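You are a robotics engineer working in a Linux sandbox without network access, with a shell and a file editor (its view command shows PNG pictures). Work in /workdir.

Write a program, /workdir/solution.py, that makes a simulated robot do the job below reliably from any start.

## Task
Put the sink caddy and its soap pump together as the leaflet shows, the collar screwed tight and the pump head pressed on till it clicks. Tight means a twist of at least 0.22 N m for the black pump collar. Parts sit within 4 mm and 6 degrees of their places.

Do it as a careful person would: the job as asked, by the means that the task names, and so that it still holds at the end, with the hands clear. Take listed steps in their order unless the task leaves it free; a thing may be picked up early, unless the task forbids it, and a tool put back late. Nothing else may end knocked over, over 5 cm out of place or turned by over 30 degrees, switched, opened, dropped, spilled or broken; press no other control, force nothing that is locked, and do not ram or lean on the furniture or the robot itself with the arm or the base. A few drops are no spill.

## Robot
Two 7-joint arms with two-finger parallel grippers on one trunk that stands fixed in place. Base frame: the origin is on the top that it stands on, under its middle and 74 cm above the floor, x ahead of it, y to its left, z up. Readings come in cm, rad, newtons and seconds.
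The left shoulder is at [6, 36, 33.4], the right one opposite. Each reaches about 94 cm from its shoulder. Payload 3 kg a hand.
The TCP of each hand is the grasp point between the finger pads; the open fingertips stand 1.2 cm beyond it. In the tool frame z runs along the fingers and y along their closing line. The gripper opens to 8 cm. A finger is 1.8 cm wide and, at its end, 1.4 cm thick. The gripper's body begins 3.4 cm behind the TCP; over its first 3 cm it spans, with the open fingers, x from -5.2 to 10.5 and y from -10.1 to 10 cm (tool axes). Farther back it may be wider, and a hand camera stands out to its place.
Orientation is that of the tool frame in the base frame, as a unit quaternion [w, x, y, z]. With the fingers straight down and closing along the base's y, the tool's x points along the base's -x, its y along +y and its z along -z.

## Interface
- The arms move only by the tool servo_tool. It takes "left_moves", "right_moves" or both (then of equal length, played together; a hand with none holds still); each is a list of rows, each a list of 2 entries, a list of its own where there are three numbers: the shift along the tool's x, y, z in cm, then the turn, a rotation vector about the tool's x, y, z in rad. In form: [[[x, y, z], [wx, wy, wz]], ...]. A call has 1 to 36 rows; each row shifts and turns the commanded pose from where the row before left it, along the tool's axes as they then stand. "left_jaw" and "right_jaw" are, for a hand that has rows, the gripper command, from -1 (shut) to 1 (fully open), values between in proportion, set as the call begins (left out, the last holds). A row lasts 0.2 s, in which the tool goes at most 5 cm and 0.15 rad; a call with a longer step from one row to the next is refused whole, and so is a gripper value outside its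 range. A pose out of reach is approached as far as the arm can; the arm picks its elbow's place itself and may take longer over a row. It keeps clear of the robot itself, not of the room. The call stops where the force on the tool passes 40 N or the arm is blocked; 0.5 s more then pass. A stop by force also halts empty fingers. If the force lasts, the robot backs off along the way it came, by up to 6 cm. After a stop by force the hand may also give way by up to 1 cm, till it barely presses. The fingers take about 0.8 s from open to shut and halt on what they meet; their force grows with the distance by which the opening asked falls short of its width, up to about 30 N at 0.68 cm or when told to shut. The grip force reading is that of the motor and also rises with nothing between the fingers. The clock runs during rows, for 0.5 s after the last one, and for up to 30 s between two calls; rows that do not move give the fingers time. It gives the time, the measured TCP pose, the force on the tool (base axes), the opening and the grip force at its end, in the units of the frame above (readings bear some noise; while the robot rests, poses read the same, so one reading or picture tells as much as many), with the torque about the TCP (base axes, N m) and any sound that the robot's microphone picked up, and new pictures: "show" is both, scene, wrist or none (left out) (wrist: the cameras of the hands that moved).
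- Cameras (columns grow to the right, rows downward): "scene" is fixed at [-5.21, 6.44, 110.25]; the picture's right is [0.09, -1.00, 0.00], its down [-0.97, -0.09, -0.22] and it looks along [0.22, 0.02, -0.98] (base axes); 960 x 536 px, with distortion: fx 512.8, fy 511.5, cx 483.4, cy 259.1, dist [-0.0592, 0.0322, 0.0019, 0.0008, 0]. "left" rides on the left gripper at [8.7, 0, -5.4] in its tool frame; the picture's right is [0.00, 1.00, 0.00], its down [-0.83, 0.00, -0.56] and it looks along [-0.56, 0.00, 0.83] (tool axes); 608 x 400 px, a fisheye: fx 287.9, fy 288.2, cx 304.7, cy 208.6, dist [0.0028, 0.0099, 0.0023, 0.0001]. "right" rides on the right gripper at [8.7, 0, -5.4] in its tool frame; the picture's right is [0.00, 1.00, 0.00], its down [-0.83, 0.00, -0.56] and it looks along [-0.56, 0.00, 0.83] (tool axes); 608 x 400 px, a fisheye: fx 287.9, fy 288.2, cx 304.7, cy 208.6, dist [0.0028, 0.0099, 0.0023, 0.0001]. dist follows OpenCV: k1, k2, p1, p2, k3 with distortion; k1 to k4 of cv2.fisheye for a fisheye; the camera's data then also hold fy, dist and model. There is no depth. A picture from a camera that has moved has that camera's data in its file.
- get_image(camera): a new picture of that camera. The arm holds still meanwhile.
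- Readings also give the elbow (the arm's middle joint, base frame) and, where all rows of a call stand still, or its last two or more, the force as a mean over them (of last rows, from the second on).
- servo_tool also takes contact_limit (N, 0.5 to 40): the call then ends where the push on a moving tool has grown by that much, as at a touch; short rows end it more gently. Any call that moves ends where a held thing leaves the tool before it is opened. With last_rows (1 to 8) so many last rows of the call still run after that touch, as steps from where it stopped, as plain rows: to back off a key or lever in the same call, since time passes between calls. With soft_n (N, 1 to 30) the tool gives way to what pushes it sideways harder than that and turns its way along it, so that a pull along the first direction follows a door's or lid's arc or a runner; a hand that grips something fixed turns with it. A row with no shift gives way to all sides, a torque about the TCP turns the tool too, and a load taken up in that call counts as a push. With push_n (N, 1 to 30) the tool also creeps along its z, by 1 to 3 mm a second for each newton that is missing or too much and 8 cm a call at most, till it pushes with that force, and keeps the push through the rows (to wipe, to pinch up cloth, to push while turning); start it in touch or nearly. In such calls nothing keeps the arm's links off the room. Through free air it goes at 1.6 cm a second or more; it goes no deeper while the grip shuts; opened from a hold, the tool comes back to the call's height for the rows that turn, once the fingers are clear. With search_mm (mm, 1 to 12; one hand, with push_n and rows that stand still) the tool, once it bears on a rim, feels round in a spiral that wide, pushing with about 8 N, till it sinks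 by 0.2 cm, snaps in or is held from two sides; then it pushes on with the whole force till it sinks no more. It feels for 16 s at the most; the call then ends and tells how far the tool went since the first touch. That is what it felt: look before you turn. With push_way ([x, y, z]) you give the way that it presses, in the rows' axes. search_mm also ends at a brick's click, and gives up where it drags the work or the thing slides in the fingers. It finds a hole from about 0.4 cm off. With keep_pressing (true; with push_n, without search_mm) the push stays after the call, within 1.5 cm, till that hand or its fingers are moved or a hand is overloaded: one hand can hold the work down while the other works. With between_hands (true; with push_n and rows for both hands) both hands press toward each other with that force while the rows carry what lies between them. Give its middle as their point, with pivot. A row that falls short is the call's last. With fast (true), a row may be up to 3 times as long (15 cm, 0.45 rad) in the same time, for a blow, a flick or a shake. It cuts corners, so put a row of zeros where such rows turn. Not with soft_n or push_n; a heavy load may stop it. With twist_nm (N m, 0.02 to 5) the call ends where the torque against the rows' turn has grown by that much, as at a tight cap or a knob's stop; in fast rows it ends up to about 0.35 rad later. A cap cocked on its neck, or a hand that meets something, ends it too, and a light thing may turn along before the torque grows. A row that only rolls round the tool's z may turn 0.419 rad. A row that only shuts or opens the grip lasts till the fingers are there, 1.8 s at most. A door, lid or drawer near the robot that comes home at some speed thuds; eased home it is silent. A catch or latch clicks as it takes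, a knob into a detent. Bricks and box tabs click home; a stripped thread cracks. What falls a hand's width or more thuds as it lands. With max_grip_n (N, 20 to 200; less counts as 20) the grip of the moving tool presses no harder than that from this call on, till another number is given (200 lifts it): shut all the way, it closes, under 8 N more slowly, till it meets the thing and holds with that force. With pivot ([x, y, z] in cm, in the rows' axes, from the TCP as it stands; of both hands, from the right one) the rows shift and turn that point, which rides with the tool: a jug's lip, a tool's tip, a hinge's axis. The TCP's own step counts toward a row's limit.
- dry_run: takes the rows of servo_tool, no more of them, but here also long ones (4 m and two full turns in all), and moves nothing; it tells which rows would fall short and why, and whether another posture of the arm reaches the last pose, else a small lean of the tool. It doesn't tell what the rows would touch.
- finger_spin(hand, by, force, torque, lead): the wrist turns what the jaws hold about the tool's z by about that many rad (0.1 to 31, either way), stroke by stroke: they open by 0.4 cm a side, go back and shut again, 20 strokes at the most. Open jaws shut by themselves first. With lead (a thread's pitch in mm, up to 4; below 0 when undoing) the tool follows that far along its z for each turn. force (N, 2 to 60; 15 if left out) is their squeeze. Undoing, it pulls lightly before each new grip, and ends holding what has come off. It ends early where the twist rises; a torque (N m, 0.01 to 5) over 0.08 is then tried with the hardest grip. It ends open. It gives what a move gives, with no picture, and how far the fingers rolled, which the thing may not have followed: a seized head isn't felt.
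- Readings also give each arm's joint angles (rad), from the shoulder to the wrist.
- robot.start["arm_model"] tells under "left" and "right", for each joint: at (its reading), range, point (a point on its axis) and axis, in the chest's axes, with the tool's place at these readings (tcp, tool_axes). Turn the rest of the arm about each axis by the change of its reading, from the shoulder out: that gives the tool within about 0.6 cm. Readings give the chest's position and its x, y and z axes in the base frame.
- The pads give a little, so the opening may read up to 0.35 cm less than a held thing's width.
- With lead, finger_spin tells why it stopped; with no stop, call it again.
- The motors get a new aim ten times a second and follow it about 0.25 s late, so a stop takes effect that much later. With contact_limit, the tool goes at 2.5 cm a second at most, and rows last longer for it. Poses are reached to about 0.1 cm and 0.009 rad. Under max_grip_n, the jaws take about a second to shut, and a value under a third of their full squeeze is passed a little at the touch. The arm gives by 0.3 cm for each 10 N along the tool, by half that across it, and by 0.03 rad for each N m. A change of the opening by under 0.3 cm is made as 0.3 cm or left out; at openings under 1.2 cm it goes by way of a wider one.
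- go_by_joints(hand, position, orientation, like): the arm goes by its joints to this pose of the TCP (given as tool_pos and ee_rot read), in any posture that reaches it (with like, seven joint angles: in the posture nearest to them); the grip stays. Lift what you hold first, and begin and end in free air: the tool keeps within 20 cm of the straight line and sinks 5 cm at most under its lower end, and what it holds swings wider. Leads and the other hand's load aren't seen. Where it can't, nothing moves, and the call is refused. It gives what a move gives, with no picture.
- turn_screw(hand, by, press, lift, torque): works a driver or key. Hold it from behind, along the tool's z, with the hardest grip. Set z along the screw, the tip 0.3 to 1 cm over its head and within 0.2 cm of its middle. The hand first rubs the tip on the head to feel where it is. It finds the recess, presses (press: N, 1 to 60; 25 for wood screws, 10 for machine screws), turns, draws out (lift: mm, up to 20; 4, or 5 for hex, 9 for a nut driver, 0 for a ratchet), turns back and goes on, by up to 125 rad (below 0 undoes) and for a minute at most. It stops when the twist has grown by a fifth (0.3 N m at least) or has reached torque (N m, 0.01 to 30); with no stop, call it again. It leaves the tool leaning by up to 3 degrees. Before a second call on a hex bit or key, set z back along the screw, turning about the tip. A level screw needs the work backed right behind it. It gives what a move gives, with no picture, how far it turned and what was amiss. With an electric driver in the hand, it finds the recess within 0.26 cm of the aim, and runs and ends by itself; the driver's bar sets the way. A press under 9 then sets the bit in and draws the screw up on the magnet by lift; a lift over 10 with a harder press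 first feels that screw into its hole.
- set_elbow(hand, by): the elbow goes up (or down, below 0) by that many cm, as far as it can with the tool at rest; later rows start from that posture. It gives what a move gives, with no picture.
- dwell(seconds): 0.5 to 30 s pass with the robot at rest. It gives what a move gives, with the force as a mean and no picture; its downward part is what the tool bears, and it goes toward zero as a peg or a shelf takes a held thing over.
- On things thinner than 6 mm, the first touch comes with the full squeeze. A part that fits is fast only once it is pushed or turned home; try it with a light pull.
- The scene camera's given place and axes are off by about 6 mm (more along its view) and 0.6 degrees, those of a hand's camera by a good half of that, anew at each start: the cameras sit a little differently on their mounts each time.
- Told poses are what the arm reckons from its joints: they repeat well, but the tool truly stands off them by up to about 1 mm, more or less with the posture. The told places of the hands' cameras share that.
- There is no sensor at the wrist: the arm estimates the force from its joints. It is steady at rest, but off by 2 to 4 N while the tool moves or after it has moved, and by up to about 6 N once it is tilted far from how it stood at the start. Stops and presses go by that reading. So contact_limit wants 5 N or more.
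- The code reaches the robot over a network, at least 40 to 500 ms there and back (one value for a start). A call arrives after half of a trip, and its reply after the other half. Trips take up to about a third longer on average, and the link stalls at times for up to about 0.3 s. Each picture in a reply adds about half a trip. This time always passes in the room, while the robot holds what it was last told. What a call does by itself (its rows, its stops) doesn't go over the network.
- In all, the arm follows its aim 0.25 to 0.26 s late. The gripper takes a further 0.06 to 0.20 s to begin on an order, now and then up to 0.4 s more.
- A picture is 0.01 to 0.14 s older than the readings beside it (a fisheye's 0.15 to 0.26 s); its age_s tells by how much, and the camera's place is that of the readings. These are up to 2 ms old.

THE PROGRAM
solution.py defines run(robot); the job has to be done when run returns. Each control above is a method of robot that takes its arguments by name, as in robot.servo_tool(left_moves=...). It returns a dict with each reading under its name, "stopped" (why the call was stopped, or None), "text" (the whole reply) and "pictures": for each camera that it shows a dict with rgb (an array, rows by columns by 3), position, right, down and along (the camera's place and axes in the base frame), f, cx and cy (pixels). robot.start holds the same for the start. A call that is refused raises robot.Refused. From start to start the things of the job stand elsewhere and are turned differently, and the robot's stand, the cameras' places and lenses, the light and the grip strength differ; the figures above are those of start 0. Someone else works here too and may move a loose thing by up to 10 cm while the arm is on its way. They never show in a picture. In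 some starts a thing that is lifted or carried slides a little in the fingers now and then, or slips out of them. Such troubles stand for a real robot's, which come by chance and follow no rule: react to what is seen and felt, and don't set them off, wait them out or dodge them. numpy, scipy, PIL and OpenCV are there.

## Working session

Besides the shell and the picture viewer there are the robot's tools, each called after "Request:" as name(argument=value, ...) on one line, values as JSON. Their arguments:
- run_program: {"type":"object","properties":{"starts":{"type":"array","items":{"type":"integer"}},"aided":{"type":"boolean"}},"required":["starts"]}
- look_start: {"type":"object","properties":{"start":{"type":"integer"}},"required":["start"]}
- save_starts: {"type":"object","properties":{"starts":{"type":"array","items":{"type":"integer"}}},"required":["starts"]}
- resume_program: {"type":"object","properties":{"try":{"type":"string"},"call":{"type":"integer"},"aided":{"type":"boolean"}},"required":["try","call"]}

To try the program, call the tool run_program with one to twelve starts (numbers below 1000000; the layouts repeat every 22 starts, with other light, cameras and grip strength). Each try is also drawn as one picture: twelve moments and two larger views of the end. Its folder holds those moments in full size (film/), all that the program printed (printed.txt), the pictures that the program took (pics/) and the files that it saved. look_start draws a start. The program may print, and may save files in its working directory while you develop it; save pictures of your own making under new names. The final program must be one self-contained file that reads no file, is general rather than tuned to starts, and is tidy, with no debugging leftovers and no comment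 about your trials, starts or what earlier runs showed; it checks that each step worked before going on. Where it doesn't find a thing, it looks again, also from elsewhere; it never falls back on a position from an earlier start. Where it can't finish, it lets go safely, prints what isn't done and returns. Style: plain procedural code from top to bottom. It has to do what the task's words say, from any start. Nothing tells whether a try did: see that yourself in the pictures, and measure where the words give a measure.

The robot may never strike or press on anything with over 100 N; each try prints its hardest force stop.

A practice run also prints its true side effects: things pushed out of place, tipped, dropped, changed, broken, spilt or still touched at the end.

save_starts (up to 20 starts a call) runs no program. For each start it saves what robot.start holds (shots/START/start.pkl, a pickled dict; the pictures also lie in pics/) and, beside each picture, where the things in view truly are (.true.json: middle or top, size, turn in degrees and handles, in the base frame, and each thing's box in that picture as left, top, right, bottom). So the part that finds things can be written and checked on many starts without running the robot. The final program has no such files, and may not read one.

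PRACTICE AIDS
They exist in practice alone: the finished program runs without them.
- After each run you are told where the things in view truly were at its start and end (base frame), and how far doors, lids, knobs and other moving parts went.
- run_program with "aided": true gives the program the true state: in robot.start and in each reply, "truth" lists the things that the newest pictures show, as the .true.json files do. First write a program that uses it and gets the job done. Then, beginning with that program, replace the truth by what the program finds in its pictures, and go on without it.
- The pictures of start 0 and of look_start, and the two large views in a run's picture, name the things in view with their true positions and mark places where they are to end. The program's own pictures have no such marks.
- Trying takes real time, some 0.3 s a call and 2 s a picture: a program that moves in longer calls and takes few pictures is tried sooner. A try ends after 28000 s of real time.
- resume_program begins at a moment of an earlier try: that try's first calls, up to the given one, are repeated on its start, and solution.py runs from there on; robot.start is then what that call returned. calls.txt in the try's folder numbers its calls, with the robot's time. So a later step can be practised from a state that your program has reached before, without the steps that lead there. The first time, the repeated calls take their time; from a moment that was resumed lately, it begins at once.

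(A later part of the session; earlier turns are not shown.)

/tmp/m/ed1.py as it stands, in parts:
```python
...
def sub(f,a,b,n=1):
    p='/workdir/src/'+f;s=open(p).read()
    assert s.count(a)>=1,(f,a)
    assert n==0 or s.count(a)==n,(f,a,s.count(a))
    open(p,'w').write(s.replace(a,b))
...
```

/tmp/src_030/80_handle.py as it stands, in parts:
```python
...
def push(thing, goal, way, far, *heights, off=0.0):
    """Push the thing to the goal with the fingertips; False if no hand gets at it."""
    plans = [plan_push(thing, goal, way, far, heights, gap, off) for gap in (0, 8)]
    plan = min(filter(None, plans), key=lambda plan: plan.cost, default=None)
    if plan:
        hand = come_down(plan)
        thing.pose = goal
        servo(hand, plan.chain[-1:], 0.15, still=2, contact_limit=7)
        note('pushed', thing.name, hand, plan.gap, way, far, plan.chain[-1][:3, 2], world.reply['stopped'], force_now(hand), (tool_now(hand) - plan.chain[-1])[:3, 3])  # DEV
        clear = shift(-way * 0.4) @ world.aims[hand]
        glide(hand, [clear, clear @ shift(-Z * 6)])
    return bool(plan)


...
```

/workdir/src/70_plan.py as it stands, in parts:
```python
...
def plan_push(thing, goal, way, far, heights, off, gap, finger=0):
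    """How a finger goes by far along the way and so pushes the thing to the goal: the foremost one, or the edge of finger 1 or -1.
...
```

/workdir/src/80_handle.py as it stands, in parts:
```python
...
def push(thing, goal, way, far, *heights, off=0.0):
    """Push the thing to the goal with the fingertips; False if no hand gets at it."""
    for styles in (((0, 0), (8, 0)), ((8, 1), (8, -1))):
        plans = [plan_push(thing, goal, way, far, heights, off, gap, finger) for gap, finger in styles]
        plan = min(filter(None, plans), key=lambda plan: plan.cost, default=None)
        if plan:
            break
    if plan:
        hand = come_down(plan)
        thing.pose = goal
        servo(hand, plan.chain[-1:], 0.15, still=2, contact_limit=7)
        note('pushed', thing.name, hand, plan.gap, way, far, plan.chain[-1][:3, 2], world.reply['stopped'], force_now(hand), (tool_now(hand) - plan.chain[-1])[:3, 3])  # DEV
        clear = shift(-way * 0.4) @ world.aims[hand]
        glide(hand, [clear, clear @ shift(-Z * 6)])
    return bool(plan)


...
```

```bash
cd /workdir; cat src/70_plan.py; cat src/85_places.py
```

```text
# ---------------------------------------------------------------- choosing grips

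# For each kind: the turns about its axis that look alike, and its grips, the better ones first (bearing, width between
# the pads, the point between them). With its spare grips a thing can only be moved to where it is easier to take.
HOLDS = {
    'bottle': (4, [(0, 5.6, Z * z) for z in (8.2, 6.5, 5.0)]),
    'barrel': (24, [(0, 2.18, Z * z) for z in (11.68, 11.9)]),
    'ball': (24, [(0, 1.4, Z * 0.85)]),
    'spring': (24, [(0, 1.45, Z * z) for z in (2.05, 1.75)]),
    'plunger': (24, [(0, 0.9, Z * z) for z in (3.7, 3.1)]),
    'collar': (24, [(0, 3.75, Z * z) for z in (2.05, 1.6)]),
    'head': (1, [(side + swing, 2.6, Z * 1.3) for swing in (0, 20, -20, 38, -38) for side in (0, 180)]),
    'post': (2, [(bearing, 1.4, Z * z) for z in (9.8, 11.2, 6.5) for bearing in (90, 0)]),
    'rail': (24, [(0, 1.75, Z * 19.45)]),
    'cup': (24, [(0, 5.6, Z * 3.4)]),
    'grid': (2, [(90, 5.6, (0, y, 1.2)) for y in (0, 1.8, -1.8, 3.2, -3.2)]),
    'brush': (24, [(0, 3.34, Z * 6.4)]),
    'stone': (2, [(90, 3.8, (0, y, 1.6)) for y in (0, 1.6, -1.6)])}
SPARE_GRIPS = {
    'bottle': [(0, 5.6, Z * 2.5), (0, 2.95, Z * 11)],
    'barrel': [(0, 2.18, Z * 8.5), (0, 0.73, Z * 5)],
    'plunger': [(0, 1.44, Z * 0.5)],
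    'collar': [(0, 3.75, Z * 0.6)],
    'head': [(bearing + side, width, (x, 0, z))
             for bearing, width, x, z in ((90, 2.6, 0, 0.3), (90, 6.25, -1.81, 1.45), (0, 0.7, -2.7, 1.72), (0, 0.7, -3.6, 1.72))
             for side in (0, 180)],
    'post': [(bearing, 1.4, Z * 3) for bearing in (90, 0)],
    'rail': [(0, 0.98, Z * z) for z in (11, 7, 15)],
    'cup': [(0, 5.6, Z * z) for z in (2, 0.7)],
    'grid': [(90, 5.6, (0, y, 1.55)) for y in (0, 1.8, -1.8, 3.4, -3.4)],
    'brush': [(0, 4.66, Z * 3.3)],
    'stone': [(0, 6.2, (x, 0, 1.6)) for x in (0, 0.9, -0.9)] + [(90, 3.8, (0, 0, 1.3))]}
BACK_OFF = 7.0
DRAG_LIFT = 1.3


def alike(thing):
    """The turns after which the thing looks the same."""
    count, middle = HOLDS[thing.kind][0], thing.shape.middle
    turns = [turn(Z * 2 * np.pi * k / count) for k in range(count)]
    tips = {'ball': np.arange(-45, 46, 15) * DEG, 'spring': (0, np.pi), 'stone': (0, np.pi)}.get(thing.kind, (0,))
    return np.array([one @ turn_about(middle, Y * tip) for tip in tips for one in turns])


def grips(thing, tight, spare):
    """Ways to hold the thing: the tool's pose in its axes, the width between the pads and a cost.

    For tight places the fingers open less, and the angles are drawn afresh from between the usual ones."""
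    count, usual = HOLDS[thing.kind]
    found = []
    for rank, (bearing, width, point) in enumerate(usual + SPARE_GRIPS.get(thing.kind, []) * spare):
        free = count > 4 or (thing.kind == 'head' and width > 2)
        for pitch in (0, 0, 0)[:1 + 2 * tight] if thing.kind == 'ball' else range(-180, 180, 15) if spare else range(-105, 106, 15):
            for across, deep in ((0, 0.5), (0, 0.85), (0.55, 0.85), (-0.55, 0.85)):
                swing, tip = world.random.uniform(-7.5, 7.5, 2) * tight
                pose = shift(point) @ fingers_down((bearing + swing * free) * DEG, (pitch + tip) * DEG) @ shift(-across, 0, -deep)
                if box_room(moved(inverse(pose), thing.shape.cloud), width + 0.25) > 0:
                    found.append(Record(pose=pose, width=width, open=min(8, width + (0.8 if tight else 1.6)),
                                        cost=min(0.4, 1.6 / len(usual)) * rank + 1.2 * (deep - 0.5) + abs(across)))
    return found


def lean_cost(tools):
    """Upright hands are the easiest to place."""
    return 1.1 * angle_between(tools[..., :3, 2], -Z) ** 2


def best_chain(hand, chains, costs, tree, most=16, graze=0.0):
    """Of these chains of tool poses, the one that costs least with its arm's posture: number, joints and cost."""
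    order = np.argsort(costs)[:np.isfinite(costs).sum()][:most]
    if len(order) == 0:
        return Record(cost=np.inf)
    routes, extra = postures(hand, chains[order], tree, world.arms[OTHER[hand]].rest, graze)
    extra += costs[order] + shun(hand, chains[order, 0])
    return Record(number=order[extra.argmin()], joints=routes[extra.argmin()], cost=extra.min(), chain=chains[order[extra.argmin()]])


def shun(hand, tools):
    """A cost for poses like those at which this hand has met trouble."""
    cost = np.zeros(len(tools))
    for other, tool in world.troubles:
        apart = np.linalg.norm(tools[:, :3, 3] - tool[:3, 3], axis=1) / 8 + np.linalg.norm(turn_of(tools @ inverse(tool)), axis=1) / 0.6
        cost += 4 * np.exp(-apart ** 2) * (other == hand)
    return cost


def chain_costs(chains, gap, scene, graze=0.0):
    """What it costs the hand to pass these chains of poses; the second of each is the tightest. Graze lessens the room asked for."""
    costs = lean_cost(chains[:, 1])
    for k in (1, 0, *range(2, chains.shape[1])):
        free = np.flatnonzero(np.isfinite(costs))
        if len(free):
            costs[free[hand_room(chains[free, k], gap, scene.all) < (0.07 if k == 1 else 0.3) - graze]] = np.inf
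    for k in np.flatnonzero(np.isfinite(costs)):
        costs[k] += 2.5 * np.exp(-box_room(moved(inverse(chains[k, 1]), scene.others.data), gap) / 0.6)
    return costs


def make_scene(skip, close=()):
    return Record(all=obstacles(skip), others=obstacles([*skip, *close], BOARD_TOP + 0.1))


def pick_options(thing, grip, scene):
    tools = thing.pose @ alike(thing) @ grip.pose
    lift = shift(Z * (7.5 if thing.kind == 'barrel' else 5))
    chains = np.stack([tools @ shift(-Z * BACK_OFF), tools, lift @ tools, tools @ shift(-Z * 2.5)], axis=1)
    return chains, chain_costs(chains, grip.open, scene)


def place_options(thing, grip, seat, scene, graze=0.0):
    """The chains of tool poses that set the thing into the seat; it is let go early where the fingers need it."""
    poses = seat.pose @ alike(thing)
    for early in np.arange(0, seat.early + 0.01, 0.2):
        tools = shift(-seat.way * early) @ poses @ grip.pose
        chains = np.stack([shift(-seat.way * (seat.depth + 3)) @ poses @ grip.pose, tools, tools @ shift(-Z * BACK_OFF), tools @ shift(-Z * 2.5)], axis=1)
        costs = chain_costs(chains, min(8, grip.width + 1.0), scene, graze) + 2 * early + 1.2 * (tools[:, :3, 0] @ Y) ** 2
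        for k in np.flatnonzero(np.isfinite(costs)):
            costs[k] += np.inf if box_room(moved(inverse(tools[k]), scene.all.data), grip.width) < 0.03 - graze else 0
        if np.isfinite(costs).any():
            break
    return chains, costs


def make_seat(pose, depth, on=(), way=-Z, early=0.0):
    """Where a thing is to go: it comes along way, and is depth cm from its pose when it enters the things it is set on."""
    return Record(pose=pose, depth=depth, on=on, way=np.asarray(way, float), early=early)


def plan_with(thing, seat, hands, choice):
    """The best hand, and the best of these grips, to take the thing to the seat (None: there is none); the first hand is preferred."""
    there, here = make_scene([thing.name], seat.on), make_scene([thing.name])
    turns, options = alike(thing), []
    for grip in choice:
        least = lean_cost(thing.pose @ turns @ grip.pose).min() + lean_cost(seat.pose @ turns @ grip.pose).min()
        options.append((grip.cost + least, len(options), grip))
    best, patience = None, 8
    for least, _, grip in sorted(options):
        if best and (1.5 * least + 1.2 > best.cost or patience <= 0) or least > 8:
            break
        pick_chains, pick_costs = pick_options(thing, grip, here)
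        if not np.isfinite(pick_costs.min()):
            continue
        place_chains, place_costs = place_options(thing, grip, seat, there)
        for rank, hand in enumerate(hands):
            cost = grip.cost + 2.0 * rank
            if not cost + pick_costs.min() + place_costs.min() + 0.7 < (best.cost if best else np.inf):
                continue
            jinxed = np.maximum(shun(hand, pick_chains[:, 0]), shun(hand, pick_chains[:, 1])) > 6
            pick = best_chain(hand, pick_chains, np.where(jinxed, np.inf, pick_costs), here.all)
            place = best_chain(hand, place_chains, place_costs, there.all) if np.isfinite(pick.cost) else pick
            cost += pick.cost + place.cost
            patience -= bool(best)
            if cost < (best.cost if best else np.inf):
                best = Record(hand=hand, grip=grip, cost=cost, pick=pick, turn=turns[pick.number], place=place)
    return best


def plan_move(thing, seat, hands, choices):
    """The plan with the first of these choices of grips that gives one (None: there is none)."""
    return next(filter(None, (plan_with(thing, seat, hands, choice) for choice in choices)), None)


def usual_grips(thing, count):
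    """So many choices of grips: first the ordinary ones, then those for tight places."""
    return (grips(thing, k > 0, False) for k in range(count))


def all_grips(thing):
    """Three such choices with the spare grips too, but only of those with which the thing can be taken from where it is."""
    scene, poses = make_scene([thing.name]), thing.pose @ alike(thing)
    return [[grip for grip in grips(thing, k > 0, True)
             if lean_cost(poses @ grip.pose).min() < 4 and np.isfinite(pick_options(thing, grip, scene)[1].min())] for k in range(3)]


def plan_touch(chains, gap, name, costs=0.0):
    """The best hand, and the best of these chains of poses, to work on the named thing with the jaws open by gap (None: there is none)."""
    chains = np.concatenate([chains[:, :1] @ shift(-Z * 6), chains], axis=1)
    costs = costs + chain_costs(chains, gap, make_scene([name]))
    ways = [variant(best_chain(hand, chains, costs, obstacles(), 48), hand=hand, gap=gap) for hand in HANDS]
    best = min(ways, key=lambda way: way.cost + 0.03 * np.linalg.norm((tool_now(way.hand) - chains[0, 0])[:3, 3]))
    return best if np.isfinite(best.cost) else None


def reachable_grips(thing):
    """All the grips, by their opening, that leave room for the hand where the thing is."""
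    tree, holds = obstacles([thing.name]), {}
    for grip, one in product([grip for tight in (False, True, True) for grip in grips(thing, tight, True)], alike(thing)):
        if hand_room([thing.pose @ one @ grip.pose], grip.open, tree)[0] > 0.07:
            holds.setdefault(grip.open, []).append(Record(grip=grip, turn=one))
    return holds


def plan_drag(thing, holds, moves):
    """The best of these grips to draw the thing along by the moves (None: there is none)."""
    moves = [shift(Z * up) @ moves[k] for up, k in ((0, 0), (DRAG_LIFT, 1), (DRAG_LIFT, 6), (DRAG_LIFT, 11), (0.3, 16))]
    plans = []
    for gap, some in holds.items():
        chains = np.array([moves @ (thing.pose @ hold.turn @ hold.grip.pose) for hold in some])
        chains = np.concatenate([chains, chains[:, -1:] @ shift(-Z * BACK_OFF)], axis=1)
        way = plan_touch(chains, gap, thing.name, np.array([hold.grip.cost for hold in some]))
        if way:
            plans.append(variant(some[way.number], hand=way.hand, pick=way, cost=way.cost + 0.8 * (gap < some[way.number].grip.width + 1)))
    return min(plans, key=lambda plan: plan.cost, default=None)


def plan_push(thing, goal, way, far, heights, off, gap, finger=0):
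    """How a finger goes by far along the way and so pushes the thing to the goal: the foremost one, or the edge of finger 1 or -1.

    Its tip is at one of these heights, and by off to the left of the thing's middle."""
    points, side = moved(goal, thing.shape.cloud), np.cross(Z, way)
    middle = moved(goal, thing.shape.weight) + side * off
    strip = points[(np.abs((points - middle) @ side) < 0.45) & (points[:, 2] < min(points[:, 2].max() - 0.2, max(heights) + 1.2))]
    back = middle + way * ((points - middle) @ way).min()
    tilts, yaws = ((10, 20, 30), (0, 180)) if finger else ((10,), (90, 270)) if gap else ((10, 20, 27, 35, 45), (0, 90, 180, 270))
    leans = [turn(Z * about * DEG)[:3, 0] * lean * DEG for about in range(0, 360, 45) for lean in tilts]
    chains, costs = [], []
    for lean, yaw, height, aside in product([Z * 0] + leans, yaws, heights, (0, 0.7, -0.7)):
        tool = turn(Z * np.arctan2(way[1], way[0])) @ turn(lean) @ fingers_down(yaw * DEG)
        across = (finger or np.sign(tool[:3, 1] @ way)) * (gap / 2 + np.array([0, 1.45])) if gap else (-1.45, 1.45)
        corners = moved(tool, [[x, y, 1.2] for x in (-0.95, 0.95) for y in across])
        tool = shift((back - corners.mean(axis=0)) * [1, 1, 0] + Z * (height - corners[:, 2].min()) + side * aside - way * 3) @ tool
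        if foot_room(tool[None])[0] < -3 or moved(tool, box_corners(*hand_boxes(gap)))[:, 2].min() < 0:
            continue
        for _ in range(6):
            tool = shift(way * min(4, box_room(moved(inverse(tool), points), gap))) @ tool
        if box_room(moved(inverse(tool), points), gap) > -0.05 and box_room(moved(inverse(tool), strip), gap) < 0.25:
            chains.append([shift(-way * far * part) @ tool for part in (1, 0.5, 0)])
            facing = np.abs(way @ tool[:3, :2]).max()
            costs.append(1.5 * abs(aside) + height - heights[0] + 4 * np.arccos(min(1, facing)))
    return plan_touch(np.array(chains), gap, thing.name, np.array(costs)) if chains else None
# ---------------------------------------------------------------- where the leaflet wants the things

# For each thing: what it rests on and where, in the base's axes; how far above that it is let go, how deep it has then
# gone in, and how much sooner it may be let go.
PLACES = {
    'bottle': ('base', (D['bx'], D['by'], 0.63), 0, 1.77, 0.4),
    'barrel': ('bottle', (0, 0, 1.0), 0, 10.6, 0.8),
    'ball': ('barrel', (0, 0, 7.0), 4.8, 0, 0.4),
    'spring': ('barrel', (0, 0, 8.4), 2.3, 1.1, 0.8),
    'plunger': ('barrel', (0, 0, 10.6), 0, 1.2, 0.6),
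    'collar': ('barrel', (0, 0, 9.4), 0.9, 4.6, 0.2),
    'head': ('collar', (0, 0, 4.35), 0, 1.15, 0),
    'post 1': ('base', (D['sx'], D['sy1'], 0.4), 0, 2.0, 0.4),
    'post 2': ('base', (D['sx'], D['sy2'], 0.4), 0, 2.0, 0.4),
    'cup': ('base', (D['cx'], D['cy'], 1.1), 0, 1.3, 0.4),
    'grid': ('base', (D['gx'], D['gy'], 1.86), 0, 0.5, 0.2),
    'stone': ('base', (D['gx'], D['gy'], 3.2), 0, 0.5, 0.2),
    'brush': ('cup', (0, 0, 0.4), 0, 3.6, 0.6)}
EXPOSED = ('stone', 'rail', 'head')
RAIL_IN = 18.37
POST_PLAY = 0.65
LAY_ROLL = 33 * DEG


def place_of(name):
    """The pose in which the thing is to end."""
    things = world.things
    if name == 'rail':
        far, near = (moved(things[post].pose, Z * D['oz']) for post in ('post 1', 'post 2'))
        return shift(near + unit(far - near) * (RAIL_IN - D['ow'])) @ turn(turn_between(Z, near - far))
    parent, offset = PLACES[name][:2]
    pose = things['base'].pose.copy()
    pose[:3, 3] = things[parent].pose[:3, 3] + pose[:3, :3] @ offset
    return pose


def seat_of(name):
    """Where and how the thing is let go.

    The rail leaves no room for an upright hand, so grid and stone are laid in aslant; the grid lands on the rims of its
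    pocket that a finger can push it in from."""
    place = place_of(name)
    if name == 'rail':
        return make_seat(place, RAIL_IN, ['post 1', 'post 2'], -place[:3, 2])
    parent, _, lift, depth, early = PLACES[name]
    if name in ('grid', 'stone'):
        half, back, right, up = (D['gw'], 0.65, 0.15, 0.6) if name == 'grid' else (D['ew'], -0.48, 0.06, -0.1)
        place = place @ shift(-half - back, -right, up) @ turn(-Y * LAY_ROLL) @ shift(half, 0, 0)
    return make_seat(shift(Z * lift) @ place, depth, [parent, 'grid'] if name in CADDY else [parent, *PUMP], early=early)


def setting_hands(name):
    """The hands that may set the thing in, the better one first; the rail's has to leave room for the other's camera."""
    return HANDS if name in PUMP else ('right',) if name == 'rail' else HANDS[::-1]


def gates_of(name):
    """The narrow places on the way in: how far from the seat, which height of the thing enters what, the slack there, and
    the post that the thing has passed through by then."""
    if name == 'rail':
        return [Record(depth=RAIL_IN, height=0, targets=['post 2'], slack=0.15, passed=None),
                Record(depth=RAIL_IN - D['sy1'] + D['sy2'], height=0, targets=['post 1'], slack=0.15, passed='post 2')]
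    parent, _, _, depth, _ = PLACES[name]
    height = D['tz'] if name == 'barrel' else 0
    targets = [other for other in world.built if other in PUMP and other not in ('ball', 'spring')] if name in PUMP[1:] else [parent]
    return [Record(depth=depth - height, height=height, targets=targets, slack=0.25 if name in ('grid', 'stone', 'brush') else 0.12, passed=None)]


def misfit(thing):
    """How far the thing's middle is from its place, in the base's axes, and by what angle it is turned from it."""
    place = place_of(thing.name)
    offset = (middle_of(thing) - moved(place, thing.shape.middle)) @ world.things['base'].pose[:3, :3]
    return offset, np.linalg.norm(turn_of(matched(thing, place) @ inverse(pose_of(thing))))


def views_of(point, ignore, content):
    """A view of the point by each hand, from where it is if that will do."""
    views = []
    for hand in sorted(HANDS, key=lambda hand: np.linalg.norm(tool_now(hand)[:3, 3] - point)):
        views += glance(hand, point, from_afresh(views, point), ignore=ignore, content=content)
    return views


def likely_poses(thing, views):
    """Where the thing may have come to rest after it was let go; first of all, at its place."""
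    place, (ahead, left) = matched(thing, place_of(thing.name)), world.things['base'].pose[:3, :2].T
    if thing.name == 'grid':
        return [place] + [settle(thing, shift(Z - ahead * back - left * 0.3) @ place) for back in (0, 0.4, 0.8, 1.2, 1.6)]
    if thing.name == 'stone':
        return [place, best_shift(variant(thing, pose=place), views, 1.4) @ place]
    shifts = {'collar': [Z * 0.45, Z * 0.9], 'head': [Z * 0.8], 'rail': [-left * far for far in (0.4, 0.8, 1.3)]}
    return [place] + [shift(offset) @ place for offset in shifts.get(thing.name, [])]


def end_support(thing, views, way, beyond):
    """How well the views bear out the part of the thing that lies beyond this mark along the way."""
    part = thing.shape.edges[:, 0] @ way > beyond
    return edge_support(variant(thing, shape=variant(thing.shape, edges=thing.shape.edges[part], sharp=thing.shape.sharp[part])), views)[0]


def find_spout(head, views):
    """The head's round body tells nothing of its turn, so its spout is looked for on all sides."""
    angles = np.arange(-90, 91, 2) * DEG
    scores = [end_support(variant(head, pose=head.pose @ turn(Z * angle)), views, -X, 1.6) for angle in angles]
    head.pose = head.pose @ turn(Z * angles[np.argmax(scores * (1 - 0.2 * np.abs(angles)))])
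    adjust([head], views, [loosen_thing(head, [0.05, 0.05, 0.05, 0.02, 0.02, 0.03])], (2, 1.5))
    note('spout', max(scores), angles[np.argmax(scores)] / DEG, turn_of(head.pose)[2] / DEG)  # DEV


def fit_at_place(thing):
    """Look at the thing with both hands' cameras and fit it at its place, or as it was let go; returns its misfit.

    Only its knob tells how far the rail is in, and only its top tells the barrel from the bottle's neck."""
    name = thing.name
    top = moved(place_of(name), thing.shape.middle * [1, 1, 1.8])
    views = views_of(top, [name, *seat_of(name).on], 3 if name == 'head' else 6)
    follow_base(views)
    prepare(thing, views)
    (before, nudged), fits, lean = snapshot(thing, views), [], min(0.05, 0.15 / thing.shape.radius)
    for pose in likely_poses(thing, views) + [before]:
        restore(thing, views, pose, nudged)
        adjust([thing], views, [loosen_thing(thing, [0.2, 0.2, 0.2, lean, lean, 0.06])] + nudges(views, STEADY), (5, 3, 2, 1.5))
        support = end_support(thing, views, Z, D['rl'] - 0.1) if name == 'rail' else belief(thing, views)
        fits.append((support * (0.92 if fits else 1), snapshot(thing, views)))
    restore(thing, views, *max(fits, key=lambda entry: entry[0])[1])
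    if name == 'head':
        find_spout(thing, views)
    thing.belief = min(belief(thing, views), end_support(thing, views, Z, D['fz1'] + 0.2) - 0.08 if name == 'barrel' else 1)
    dev_fit('after', [thing], views, top, thing.belief, np.array([fit[0] for fit in fits]), *misfit(thing))  # DEV
    return misfit(thing) if thing.belief > 0.25 else (np.full(3, np.inf), np.inf)


def shows_in_bore(view, name):
    """Seen from straight above, the ball lights up the barrel's dark floor, and the spring gilds its wall."""
    barrel = world.things['barrel']
    adjust([barrel], [view], nudges([view], UNSURE), (6, 4, 2), moved(barrel.pose, Z * D['yz']))
    circle = np.array([turn(Z * angle * DEG)[:3, 0] for angle in range(0, 360, 15)])
    image = colour_map(view, 'gold') if name == 'spring' else np.float32(view.image).mean(axis=2)
    middle, floor, wall, coil = (sample(image, project(view, moved(barrel.pose, circle * radius + Z * height)))
                                 for radius, height in ((0.15, 7.7), (0.35, 7.7), (0.73, 10), (0.63, 10.4)))
    dev_fit('bore', [barrel], [view], moved(barrel.pose, Z * D['yz']), name, float(coil.mean()), float(np.percentile([middle, floor], 25) / (np.median(wall) + 1e-6)), world.heard, size=1.6)  # DEV
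    return coil.mean() > 0.2 if name == 'spring' else np.percentile([middle, floor], 25) > 0.5 * np.median(wall)


def in_bore(thing):
    """Whether the ball or the spring is deep in the barrel; if no camera can look into it, no fall may have been heard."""
    mouth, looked = moved(world.things['barrel'].pose, Z * D['yz']), False
    thing.pose, thing.belief = place_of(thing.name), 0.0
    for hand in sorted(HANDS, key=lambda hand: np.linalg.norm(tool_now(hand)[:3, 3] - mouth)):
        for view in glance(hand, mouth, lambda rays: 300 * angle_between(rays, -Z) ** 2, distances=(13, 15), ignore=PUMP, content=0):
            if angle_between(mouth - camera_pose(view)[:3, 3], -Z) < 0.12:
                looked = True
                if shows_in_bore(view, thing.name):
                    return True
        park(hand)
    return not looked and 'thud' not in world.heard


def push_home(thing, offset, angle, first):
    """Push the rail, the grid or the stone the last of the way to its place; False if it needs no push, or none can be given."""
    place, (ahead, left, _) = matched(thing, place_of(thing.name)), world.things['base'].pose[:3, :3].T
    if np.abs(offset[:2]).max() > 2.5 or abs(offset[2]) > 1 or angle > 0.3:
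        return False
    if thing.name == 'rail':
        way = left * -np.sign(offset[1])
        return not -0.2 < offset[1] < 0.27 and push(thing, shift(way * 0.2) @ place, way, 1.1 + abs(offset[1]), place[2, 3] - 0.7)
    if thing.name == 'grid':
        if not (first or offset[0] < -0.2 or offset[2] > 0.15 or angle > 2.5 * DEG) or offset[1] > 0.6:
            return False
        pushed = push(thing, shift(left * offset[1] + ahead * 0.3) @ place, ahead, max(-offset[0], 1.5) + 0.8, BASE_TOP + 0.35)
        return push(thing, shift(left * 0.35) @ place, left, max(-offset[1], 0.3) + 0.95, BASE_TOP + 0.35) or pushed
    twist = turn_of(place @ inverse(thing.pose))[2]
    if abs(twist) > 4.8 * DEG and np.linalg.norm(offset[:2]) < 0.35:
        end = 2.3 * np.sign(twist)
        return push(thing, turn_about(middle_of(thing) + left * end, Z * twist * 0.6) @ thing.pose, ahead, 1.4, place[2, 3] + 0.6, off=-end)
    for axis in np.argsort(-np.abs(offset[:2])) if np.linalg.norm(offset[:2]) > 0.27 else []:
        way, far = (ahead, left)[axis] * -np.sign(offset[axis]), abs(offset[axis]) - 0.08 * (axis == 0)
        if far > 0.1 and push(thing, shift(way * far) @ thing.pose, way, far + 0.8, *place[2, 3] + np.array([0.6, 1.3, 1.9])):
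            return True
    return False


def in_place(thing):
    """Whether the thing is seen to sit in its place; the collar need not be screwed down yet, nor the head pressed on."""
    if thing.hand or np.linalg.norm(misfit(thing)[0][:2]) > 3:
        return False
    if thing.name in ('ball', 'spring'):
        return in_bore(thing)
    offset, angle = fit_at_place(thing)
    for again in range(4 if thing.name in ('rail', 'grid', 'stone') else 0):
        if not push_home(thing, offset, angle, not again):
            break
        offset, angle = fit_at_place(thing)
    if thing.name == 'rail':
        return np.linalg.norm(offset) < 1.5
    if thing.name == 'collar':
        return np.linalg.norm(offset[:2]) < 0.4 and -0.3 < offset[2] < 1.9 and angle < 10 * DEG
    if thing.name == 'head':
        return np.linalg.norm(moved(inverse(place_of('head')), thing.pose[:3, 3])[:2]) < 0.45 and -0.4 < offset[2] < 1.1
    sunk, straight = (0.2, 3.5 * DEG) if thing.name == 'grid' else (0.35, 6 * DEG)
    return np.linalg.norm(offset[:2]) < 0.45 and abs(offset[2]) < sunk and angle < straight
```

```bash
cd /workdir; cp -r src /tmp/src_ctx14; cp /tmp/src_030/70_plan.py src/70_plan.py; python - <<'E'
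exec(open('/tmp/m/ed1.py').read())
sub('80_handle.py','''    for styles in (((0, 0), (8, 0)), ((8, 1), (8, -1))):
        plans = [plan_push(thing, goal, way, far, heights, off, gap, finger) for gap, finger in styles]
        plan = min(filter(None, plans), key=lambda plan: plan.cost, default=None)
        if plan:
            break
''','''    plans = [plan_push(thing, goal, way, far, heights, gap, off) for gap in (0, 8)]
    plan = min(filter(None, plans), key=lambda plan: plan.cost, default=None)
''')
E
grep -h "bore" runs/028_start*/log.txt runs/030_start*/log.txt | grep spring | cut -c1-220 | head -40; cat dev/harness.py | head -120; cat /tmp/m/c.py
```

```text
[167 t340 r1271] bore barrel [32.62 20.8   7.48] s0.55 lean[ 0.01 -0.06] spring 0.98 0.0  TRUE 
[210 t549 r1538] bore barrel [27.62 25.7   7.53] s0.69 lean[-0.01 -0.01] spring 0.85 0.0  TRUE 
[207 t411 r1414] bore barrel [32.55 10.53  7.57] s0.64 lean[-0.09 -0.18] spring 0.79 0.0  TRUE 
[141 t297 r1007] bore barrel [32.68  5.52  7.55] s0.76 lean[-0.01  0.1 ] spring 1.0 0.0  TRUE 
[144 t257 r933] bore barrel [32.71 10.64  7.46] s0.75 lean[ 0.01 -0.06] spring 0.98 0.0  TRUE 
[157 t365 r1222] bore barrel [32.84 20.62  7.6 ] s0.74 lean[ 0.09 -0.23] spring 0.76 0.0  TRUE 
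[211 t476 r1439] bore barrel [32.56 10.73  7.52] s0.75 lean[ 0.08 -0.15] spring 0.96 0.0  TRUE 
[241 t625 r1782] bore barrel [32.68 20.63  7.5 ] s0.50 lean[ 0.02 -0.09] spring 0.83 0.04  TRUE 
[145 t263 r960] bore barrel [32.78 10.71  7.55] s0.70 lean[-0.12 -0.06] spring 0.93 0.0  TRUE 
[155 t311 r1048] bore barrel [32.69 20.44  7.56] s0.74 lean[0.01 0.12] spring 0.81 0.0  TRUE 
[164 t394 r1229] bore barrel [32.79 20.55  7.45] s0.72 lean[ 0.07 -0.05] spring 0.82 0.06  TRUE 
[140 t319 r1346] bore barrel [32.72 20.75  7.58] s0.75 lean[ 0.06 -0.07] spring 0.92 0.0  TRUE 
[155 t380 r1478] bore barrel [32.71 15.72  7.61] s0.76 lean[-0.07  0.02] spring 0.77 0.1  TRUE 
[149 t326 r1323] bore barrel [32.88 20.54  7.51] s0.67 lean[0.05 0.02] spring 0.99 0.0  TRUE 
[164 t430 r1570] bore barrel [32.86 20.69  7.45] s0.43 lean[0.06 0.13] spring 0.24 1.13  TRUE 
[201 t482 r1768] bore barrel [27.37 25.63  7.62] s0.43 lean[-0.15 -0.09] spring 0.26 0.0  TRUE 
[192 t504 r1769] bore barrel [27.54 25.83  7.49] s0.54 lean[-0.1  -0.03] spring 0.94 1.0  TRUE 
[153 t359 r1496] bore barrel [32.77 20.72  7.58] s0.78 lean[-0.02 -0.09] spring 0.97 0.04  TRUE 
[161 t357 r1266] bore barrel [32.53  5.72  7.54] s0.76 lean[ 0.04 -0.04] spring 0.99 0.0  TRUE 
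[162 t375 r1311] bore barrel [32.48 10.49  7.58] s0.44 lean[-0.08 -0.12] spring 0.32 0.0  TRUE 
[193 t466 r1716] bore barrel [32.63 20.5   7.49] s0.68 lean[0.1  0.06] spring 0.88 0.32  TRUE 
[138 t300 r1252] bore barrel [32.69 10.65  7.59] s0.74 lean[-0.1  -0.16] spring 0.97 0.0  TRUE 
import pickle, time, glob, os, json, traceback
np.set_printoptions(precision=2, suppress=True, linewidth=220)
DEV = Record(n=0, calls=0, t0=time.time(), truth={}, fits=0)
NAMES={'square soap bottle':'bottle','white pump barrel':'barrel','steel valve ball':'ball','pump spring':'spring','pump plunger':'plunger','square rail post':'post','steel cloth rail':'rail','slatted drip grid':'grid','scouring stone':'stone','orange brush cup':'cup','wooden palm brush':'brush','black pump collar':'collar','steel pump head':'head','caddy leaflet':'leaflet','blue pump board':'pump board','blue caddy board':'caddy board','green caddy base':'base'}
def note(*a):
    a=[round(float(x),2) if isinstance(x,(float,np.floating)) else x for x in a]
    print('[%d t%.0f r%.0f]'%(DEV.calls,world.reply['t'],time.time()-DEV.t0),*a,file=open('log.txt','a'))
def dev_text():
    import re
    t=world.reply['text'];return ' | '.join(l for l in t.split('\n') if not re.match(r'(left_|right_|chest|t:|truth)',l))[:500]
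class Spy:
    def __init__(s,robot): s.r=robot;s.Refused=robot.Refused;s.start=robot.start
    def __getattr__(s,k):
        f=getattr(s.r,k)
        def call(**kw):
            try: r=f(**kw)
            except s.Refused as e:
                note('REFUSED',k,str(e)[:100],kw.get('hand'),joints_now(kw.get('hand','left')),np.array(kw.get('like',[0])));raise
            DEV.calls+=1
            if r.get('truth'):
                new=truth_list(r['truth'])
                for n,t in new.items():
                    old=DEV.truth.get(n)
                    if old and n[:4]!='post' and n!=getattr(DEV,'step',0) and np.abs(np.subtract(old['centre'],t['centre'])).max()>0.45: note('MOVED',n,old['centre'],t['centre'],t['tilt'])
                DEV.truth.update(new)
            if r.get('stopped') and 'contact_limit' not in kw: note('STOP',k,r['stopped'][:90],*[np.array(r[h+'_tool_pos']) for h in HANDS],np.array(kw.get('like',[0])))
            if 'leant' in r.get('text',''): note('LEANT',[l for l in r['text'].split('\n') if 'leant' in l])
            for key in r:
                if 'heard' in key and r[key]: note('SOUND',k,r[key])
            return r
        return call
def truth_list(truth):
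    out={}
    for t in truth:
        n=NAMES.get(t['name'])
        if n=='post': n='post 2' if 'post 1' in out else 'post 1'
        if n: out[n]=t
    return out
def tr(*names):
    return ' '.join('%s=%s y%s t%s'%(n,DEV.truth[n]['centre'],DEV.truth[n]['yaw'],DEV.truth[n]['tilt']) for n in names if n in DEV.truth)
def truth_things(truth):
    out={}
    for n,t in truth.items():
        th=make_thing(n,np.eye(4))
        R=turn(Z*(t['yaw']+90)*DEG)
        if t['tilt']>60 and n!='ball': R=turn(Z*(t['yaw']+90)*DEG)@turn(-Y*np.pi/2)
        th.pose=shift(t['centre'])@R@shift(-th.shape.middle)
        out[n]=th
    return out
def slim(view):
    v=Record(**vars(view));v.image=np.clip(v.image,0,255).astype(np.uint8);v.slopes=v.colours=v.wide=None;return v
def things_state():
    return {n:{k:v for k,v in vars(t).items() if k not in('shape','rough')} for n,t in world.things.items()}
def dev_view(view):
    view.id=DEV.calls
    pickle.dump(dict(view=slim(view),things=things_state(),mounts=world.mounts,truth=dict(DEV.truth)),open('w%04d.pkl'%DEV.calls,'wb'))
def dev_fit(tag,things,views,point=None,*extra,size=4.5):
    ims=[]
    for view in views[-3:]:
        c=moved(parent_pose(things[0],view)@things[0].pose,things[0].shape.middle) if point is None else point
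        r=things[0].shape.radius+1 if point is None else size
        uv=project(view,c);h=int(np.clip(r/np.linalg.norm(camera_pose(view)[:3,3]-c)*290,24,199))
        x,y=np.clip(uv-h,0,[608-2*h,400-2*h]).astype(int);im=view.image[y:y+2*h,x:x+2*h].astype(np.float32);sc=400/(2*h)
        im=cv2.resize((np.clip(im/np.percentile(im,99.5),0,1)**0.8*255).astype(np.uint8),(400,400),interpolation=cv2.INTER_CUBIC)
        for t in things:
            s=outline(t,view,with_neighbours(things))
            if len(s[0]):
                for u,v in (project(view,moved(parent_pose(t,view)@t.pose,s[0]))-[x,y]+0.5)*sc-0.5: cv2.circle(im,(int(u*4),int(v*4)),4,(255,0,255) if t is things[0] else (0,255,255),-1,cv2.LINE_AA,2)
        ims.append(im[::-1,::-1])
    im=np.ascontiguousarray(np.hstack(ims));cv2.putText(im,'%d %s %s'%(DEV.calls,tag,things[0].name),(4,16),0,0.55,(255,255,0),2)
    cv2.imwrite('f%04d_%s.jpg'%(DEV.calls,tag),im[...,::-1])
    note(tag,*['%s %s s%.2f'%(t.name,moved(pose_of(t),t.shape.middle),edge_support(t,views,things)[0])+(' lean%s'%(pose_of(t)[:2,2]/DEG)) for t in things],*extra,'TRUE',tr(*[t.name for t in things]))
def dev_mark(tag):
    DEV.step=tag
    w={k:v for k,v in vars(world).items() if k not in('robot','things','reply')}
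    pickle.dump(dict(w=w,things=things_state(),reply={k:v for k,v in world.reply.items() if k!='pictures'},calls=DEV.calls,truth=DEV.truth,tag=tag),open('ck_%04d.pkl'%DEV.calls,'wb'))
    note('=== MARK',tag)
def dev_restore(file):
    c=pickle.load(open(file,'rb'));vars(world).update(c['w']);world.reply=c['reply'];DEV.calls=c['calls'];DEV.truth=c['truth']
    world.things={};vars(world).setdefault('trails',{h:[] for h in HANDS})
    for n,d in c['things'].items():
        world.things[n]=make_thing(n,d['pose']);vars(world.things[n]).update(d)
    return c['tag']
def dev_resume(robot):
    """True if this is a resumed try (state comes from /workdir/resume.txt)."""
    if 'arm_model' in robot.start and robot.start.get('t',0)==0: return None
    tag=dev_restore(open('/workdir/resume.txt').read().strip());world.robot=robot
    if abs(robot.start.get('t',0)-world.reply['t'])>20:
        world.reply=robot.start;world.aims={h:tool_now(h) for h in HANDS};world.parked={h:False for h in HANDS}
        if tag in world.things: world.things[tag].belief=0.0
    note('resumed',tag,robot.start.get('t'),world.reply['t'])
    return tag
def truth_world():
    T=truth_things(DEV.truth)
    if 'pump board' not in T: T['pump board']=make_thing('pump board',T['barrel'].pose@shift(-8.5,7.2,-0.8))
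    if 'caddy board' not in T: T['caddy board']=make_thing('caddy board',T['post 1'].pose@turn(-Z*np.pi/2)@shift(-9.5,-6.2,-1.0))
    if 'base' not in T:
        m=(T['pump board'].pose[:3,3]+T['caddy board'].pose[:3,3])/2-[2.8,0,0]
        T['base']=make_thing('base',shift(29 if m[0]<31.5 else 34,round((m[1]-0.8)/5)*5+0.8,0))
    world.things=T;b=T['base'].pose[:3,3];world.origin=b*[1,1,0]
def one_thread():
    import ctypes
    cv2.setNumThreads(1)
        lib=ctypes.CDLL(l)
        for n in ('openblas_set_num_threads','scipy_openblas_set_num_threads64_','scipy_openblas_set_num_threads','openblas_set_num_threads64_'):
            if hasattr(lib,n): getattr(lib,n)(1)
try: one_thread()
except Exception: pass
__name__='x'
exec(open('/workdir/dev/plans.py').read())
class Done(Exception): pass
def pick(thing,plan): raise Done('pick %s %s cost %.1f w %.1f open %.1f grip %s %s'%(thing.name,plan.hand,plan.cost,plan.grip.width,plan.grip.open,plan.grip.pose[:3,3].round(1),plan.grip.pose[:3,2].round(1)))
def push(thing,goal,way,far,*height,off=0.0):
    p=min(filter(None, (plan_push(thing, goal, way, far, height, gap, off) for gap in (0, 8))), key=lambda plan: plan.cost, default=None)
    if p:
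        print('    shove',thing.name,p.hand,p.gap,round(float(p.cost),1),way.round(1),round(far,1),p.chain[1][:3,2].round(1),p.chain[1][:3,0].round(1));thing.pose=settle(thing,goal)
    return bool(p)
def note(*a):
    if a[0]=='drag': print('    ',a[0],a[1],a[2].round(0),a[3],round(float(a[4]),1),a[5].round(1),a[6].round(1));NOTE[:]=[a]
    if a[0]=='aside': print('    ',a[0],a[1],a[2].round(0),a[3].round(1));NOTE[:]=[a]
NOTE=[]
def try_ease(n,label):
    for rep in range(3):
        t0=time.time();T[n].checked=True
        try: ease(T[n]);r='shoved'
        except (Done,Trouble) as e: r='%s'%e
        print(k,label,n,np.round(middle_of(T[n])[:2]),r,'%.0fs'%(time.time()-t0),flush=True)
        for t in T.values(): t.belief=1
        if r.startswith('pick') and NOTE[0][0]=='drag': T[n].pose=NOTE[0][7];print('     then',round(float((plan_ahead(T[n]) or Record(cost=99)).cost),1))
        elif r.startswith('pick'):
            m=NOTE[0][1];T[m].pose=next(s.pose for s in spare_seats(T[m]) if np.allclose(s.pose[:3,3],NOTE[0][2]))
        if r.startswith('there') or plan_ahead(T[n]): return
for k in map(int,sys.argv[1:]):
    T=layout(k)
    if T is None: continue
    for t in T.values(): t.belief=1
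    for n in ORDER[1:]:
        if not hasattr(T[n],'missing') and (np.abs(moved(inverse(T['base'].pose), middle_of(T[n])))[:2] - [D['Bx'], D['By']]).max()<9 and not plan_ahead(T[n]): try_ease(n,'AHEAD')
    for n in ORDER:
        if not hasattr(T[n],'missing'):
            t0=time.time();p=plan_move(T[n],seat_of(n),setting_hands(n),usual_grips(T[n],3));dt=time.time()-t0
            if p is None: try_ease(n,'NONE %.0fs'%dt)
            elif p.cost>11 or dt>10: print(k,n,np.round(middle_of(T[n])[:2]),p.hand,round(float(p.cost),1),round(p.grip.open-p.grip.width,1),'%.0fs'%dt,flush=True)
        T[n].pose=place_of(n);world.built.append(n)
```

```bash
cd /workdir; cat src/22_models.py | head -70; grep -n "spring" runs/030_start1038/log.txt | cut -c1-260 | head -30
```

```text
COLOURS = ('pale', 'blue', 'green', 'orange', 'wood', 'gold', 'red', 'black', 'steel', 'glint', 'stone')
BOARD_TOP, BASE_TOP = 0.8, 2.4
D = dict(yr0=0.9, yr2=1.09, yz2=11.625, qi=0.604, qr=0.692, q0=0.052, q1=2.115, kh2=2.179, kr2=1.612, hh2=2.123, hr2=1.105,
         hz1=1.752, hl1=4.357, hz3=1.594, ow=0.692, oh=12.949, rr0=0.28, rz=0.35, rt=20.141, gw=2.796, gl=4.009, gh=1.314, sy=3.627,
         w0=2.196, w6=1.9, wz6=4.0, w7=1.603, wz7=5.521, ew=1.902, el=3.11, eh=2.574, er=0.379, Px=13.734, Py=11.434, ax=8.531,
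         ay=-7.186, ar=0.765, ax1=1.003, ay1=-6.967, ar1=1.138, az1=1.511, ax2=-2.984, ay2=-0.473, ar2=1.131, az2=1.568, ax3=-2.964, ay3=6.2,
         ar3=0.75, az3=2.098, tx=1.68, ty=5.492, tcx=9.457, tcy=3.02, vx=0.385, vy=1.371, vz=2.813, vcy=-8.053, vx1=4.955, vx2=-7.066,
         by=9.802, bx=-1.413, bh=2.885, bz=0.731, gx=-1.815, gy=0.777, ghx=2.924, ghy=4.126, gz=1.877, cx=-1.804, cy=-8.819, cr=2.895,
         cz=0.974, sx=3.813, sy1=4.507, sy2=-11.521, sh=0.73, sz=0.333, Bx=5.679, By=14.0, Bz=2.4, bw=2.805, bt=10.005, bc=0.494,
         nr=1.472, ni=1.131, nz=11.578, tr=0.365, tz=6.535, yr=1.09, fz0=10.55, fz1=10.824, fr=1.5, yi=0.744, yz=11.774, pr=0.718,
         pz=0.894, ps=0.455, ph=4.281, kr=1.896, kh=2.783, ki=0.5, hr=1.311, hh=2.333, hsr=0.348, hz=1.72, hl=4.02, hl2=4.704,
         hz2=1.12, oz=11.607, orr=0.567, rr=0.49, rl=18.524, rk=0.849, ur=2.833, ui=2.467, uh=3.992, uf=0.383, sw=0.396, sp=0.586,
         w1=2.133, wz1=2.824, w2=2.333, wz2=3.674, w3=1.313, wz3=4.491, w4=1.674, wz4=6.502, w5=1.315, wz5=7.112)


def make_shape(name, step):
    """The thing's shape, sampled about every step cm; it stands on z = 0."""
    d = Record(**D)
    if name == 'base':
        holes = [(d.bx, d.by, d.bh, d.bh, d.bz), (d.gx, d.gy, d.ghx, d.ghy, d.gz),
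                 (d.sx, d.sy1, d.sh, d.sh, d.sz), (d.sx, d.sy2, d.sh, d.sh, d.sz)]
        hollows = [prism([(x + 0.01, y + 0.01, 0, d.Bz), (x, y, 0, d.Bz), (x, y, 0, floor), (0, 0, 0, floor)], 'green', step, shift(cx, cy, 0))
                   for cx, cy, x, y, floor in holes]
        return joined(prism([(0, 0, 0, 0), (d.Bx, d.By, 0, 0), (d.Bx, d.By, 0, d.Bz), (d.Bx - 0.01, d.By - 0.01, 0, d.Bz)], 'green', step),
                      lathe([(d.cr * 1.42, d.Bz), (d.cr, d.Bz), (d.cr, d.cz), (0, d.cz)], 'green', step, shift(d.cx, d.cy, 0)), *hollows,
                      *lid(d.Bx, d.By, d.Bz, holes + [(d.cx, d.cy, d.cr, d.cr)], 'green', step))
    if name == 'bottle':
        return joined(pebble(d.bw, d.bw, d.bt, d.bc, 'pale', step),
                      lathe([(d.nr, d.bt), (d.nr, d.nz), (d.ni, d.nz), (d.ni, d.bt)], 'pale', step))
    if name == 'barrel':
        return joined(lathe([(0, 0), (d.tr, 0), (d.tr, d.tz), (d.yr0, d.tz), (d.yr, d.tz + 0.2), (d.yr, d.fz0), (d.fr, d.fz0), (d.fr, d.fz1), (d.yr2, d.fz1),
                             (d.yr2, d.yz), (d.yi + 0.1, d.yz), (d.yi, d.yz2), (d.yi, 7)], 'pale', step))
    if name == 'ball':
        radius, rings = (0.68, 13) if step < 0.35 else (0.64, 7)
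        return joined(lathe([(radius * np.sin(a), 0.7 - radius * np.cos(a)) for a in np.linspace(0, np.pi, rings)], 'glint', step))
    if name == 'spring':
        return joined(lathe([(d.qi, 0.1), (d.qr, d.q0), (d.qr, d.q1), (d.qi, d.q1), (d.qi, 0.1)], 'gold', step))
    if name == 'plunger':
        return joined(lathe([(0, 0), (d.pr, 0), (d.pr, d.pz), (0, d.pz)], 'red', step),
                      lathe([(d.ps, d.pz), (d.ps, d.ph), (0, d.ph)], 'steel', step))
    if name == 'collar':
        return joined(lathe([(1.5, 2), (1.5, 0), (d.kr, 0), (d.kr, d.kh2), (d.kr2, d.kh), (d.ki, d.kh), (d.ki, 2)], 'black', step))
    if name == 'head':
        return joined(lathe([(0, 0), (d.hr, 0), (d.hr, d.hh2), (d.hr2, d.hh), (0, d.hh)], 'steel', step),
                      pipe([[-d.hr, 0, d.hz], [-d.hl, 0, d.hz1], [-d.hl1, 0, d.hz3], [-d.hl2, 0, d.hz2]], d.hsr, 'steel', step))
    if name == 'post':
        return joined(block(d.ow, d.ow, 0, d.oh, 'wood', step),
                      lathe([(0.69, 0.71), (d.orr, 0.71), (d.orr, -0.71), (0.69, -0.71)], 'wood', step, shift(0, 0, d.oz) @ turn(X * np.pi / 2)))
    if name == 'rail':
        return joined(lathe([(0, 0), (d.rr0, 0), (d.rr, d.rz), (d.rr, d.rl)], 'steel', step),
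                      lathe([(0, d.rl), (d.rk, d.rl), (d.rk, d.rt - 0.15), (d.rk - 0.15, d.rt), (0, d.rt)], 'black', step))
    if name == 'cup':
        return joined(lathe([(0, 0), (d.ur, 0), (d.ur, d.uh), (d.ui, d.uh), (d.ui, d.uf), (0, d.uf)], 'orange', step))
    if name == 'grid':
        return joined(block(d.gw, d.gl, 0, d.sp, 'wood', step),
                      *[block(d.gw, d.sw, d.sp, d.gh, 'wood', step, shift(0, y, 0)) for y in np.linspace(-d.sy, d.sy, 5)])
    if name == 'brush':
        return joined(lathe([(0, 0), (d.w0, 0), (d.w1, d.wz1), (d.w2, d.wz1), (d.w2, d.wz2), (d.w6, d.wz6), (d.w3, d.wz3), (d.w7, d.wz7), (d.w4, d.wz4), (d.w5, d.wz5), (0, d.wz5)], 'wood', step))
    if name == 'stone':
        return joined(pebble(d.ew, d.el, d.eh, d.er, 'stone', step))
    if name in ('pump board', 'caddy board'):
        plate = block(d.Px, d.Py, 0, BOARD_TOP, 'blue', step)
        plate.triangles = plate.triangles[:0]
    if name == 'pump board':
        return joined(plate, *[lathe([(r, BOARD_TOP), (r, z), (r - 0.3, z), (r - 0.3, BOARD_TOP)], 'blue', step, shift(x, y, 0))
                               for x, y, r, z in ((d.ax, d.ay, d.ar, 5), (d.ax1, d.ay1, d.ar1, d.az1), (d.ax2, d.ay2, d.ar2, d.az2), (d.ax3, d.ay3, d.ar3, d.az3))])
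    if name == 'caddy board':
        return joined(plate, block(d.tx, d.ty, BOARD_TOP, 2.8, 'blue', step, shift(d.tcx, d.tcy, 0)),
                      *[block(d.vx, d.vy, BOARD_TOP, d.vz, 'blue', step, shift(x, d.vcy, 0)) for x in (d.vx1, d.vx2)])
    if name == 'leaflet':
47:[42 t75 r458]   try spring [46.97 40.03  1.  ] 0.57 [46.15 39.38  1.84] 4
48:[42 t75 r459] search spring 0.57 [46.15 39.38  1.84] 0.26 TRUE 
128:[161 t424 r1575] === MARK spring
129:[161 t424 r1587] plan spring ('left', np.float64(2.4), array([0.25, 0.  , 2.48]), array([-0.5 ,  0.  , -0.87]), array([-0.24,  0.24, -0.06,  2.45,  0.62,  0.85,  0.51]))
130:[165 t439 r1607] confirm spring [46.14 39.39  1.84] s0.69 lean[0.27 0.1 ] 0.68 0.57 [0.   0.69 0.59] TRUE 
131:[167 t442 r1612] confirm spring [46.14 39.4   1.84] s0.70 lean[-0.18  0.18] 0.67 0.57 [0.   0.69 0.6 ] TRUE 
132:[169 t447 r1618] gripped spring 1.35 1.45 [-0.4  1.4  0.9]
133:[171 t449 r1625] in hand spring 0.53 (np.float64(0.53), array([-0.02,  0.04, -0.02]), 1) (np.float64(0.3), array([-0.26,  0.03,  0.09]), 7)
134:[175 t458 r1646] in hand spring 0.56 (np.float64(0.56), array([0.04, 0.04, 0.03]), 1) (np.float64(0.22), array([0.75, 0.01, 0.48]), -16)
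137:[180 t468 r1674] in hand spring 0.53 (np.float64(0.4), array([0.03, 0.04, 0.04]), 1) (np.float64(0.25), array([0.25, 0.03, 0.04]), 11) (np.float64(0.24), array([0.4 , 0.04, 0.48]), -16)
138:[180 t468 r1674] both spring [27.6  25.83 15.56] s0.54 lean[-0.22 -0.04] bottle [27.45 25.77  6.39] s0.66 lean[-0.25 -0.64] barrel [27.46 25.83  7.49] s0.42 lean[-0.1  -0.03] TRUE 
139:[180 t468 r1674] miss spring [-0.14 -0.01 -0.57]
140:[183 t472 r1684] in hand spring 0.53 (np.float64(0.38), array([0.01, 0.04, 0.04]), 1) (np.float64(0.31), array([-0.01,  0.04,  0.2 ]), 10) (np.float64(0.21), array([-0.52,  0.04,  0.44]), 4)
141:[183 t472 r1685] both spring [27.43 25.82 14.95] s0.55 lean[-0.17 -0.18] bottle [27.53 25.77  6.4 ] s0.70 lean[-0.26 -0.64] barrel [27.54 25.83  7.49] s0.45 lean[-0.1  -0.03] TRUE 
142:[183 t472 r1685] miss spring [ 0.11 -0.    0.04]
143:[185 t477 r1693] slid spring stopped in row 7 (left hand): the force on the tool changed by as much as was asked; the commanded pose now lies on the row's line, as far along as the tool got short 0.94 [0.1 0.  0. ] [0.08 0.01 0.94]
147:[192 t504 r1769] bore barrel [27.54 25.83  7.49] s0.54 lean[-0.1  -0.03] spring 0.94 1.0  TRUE 
```

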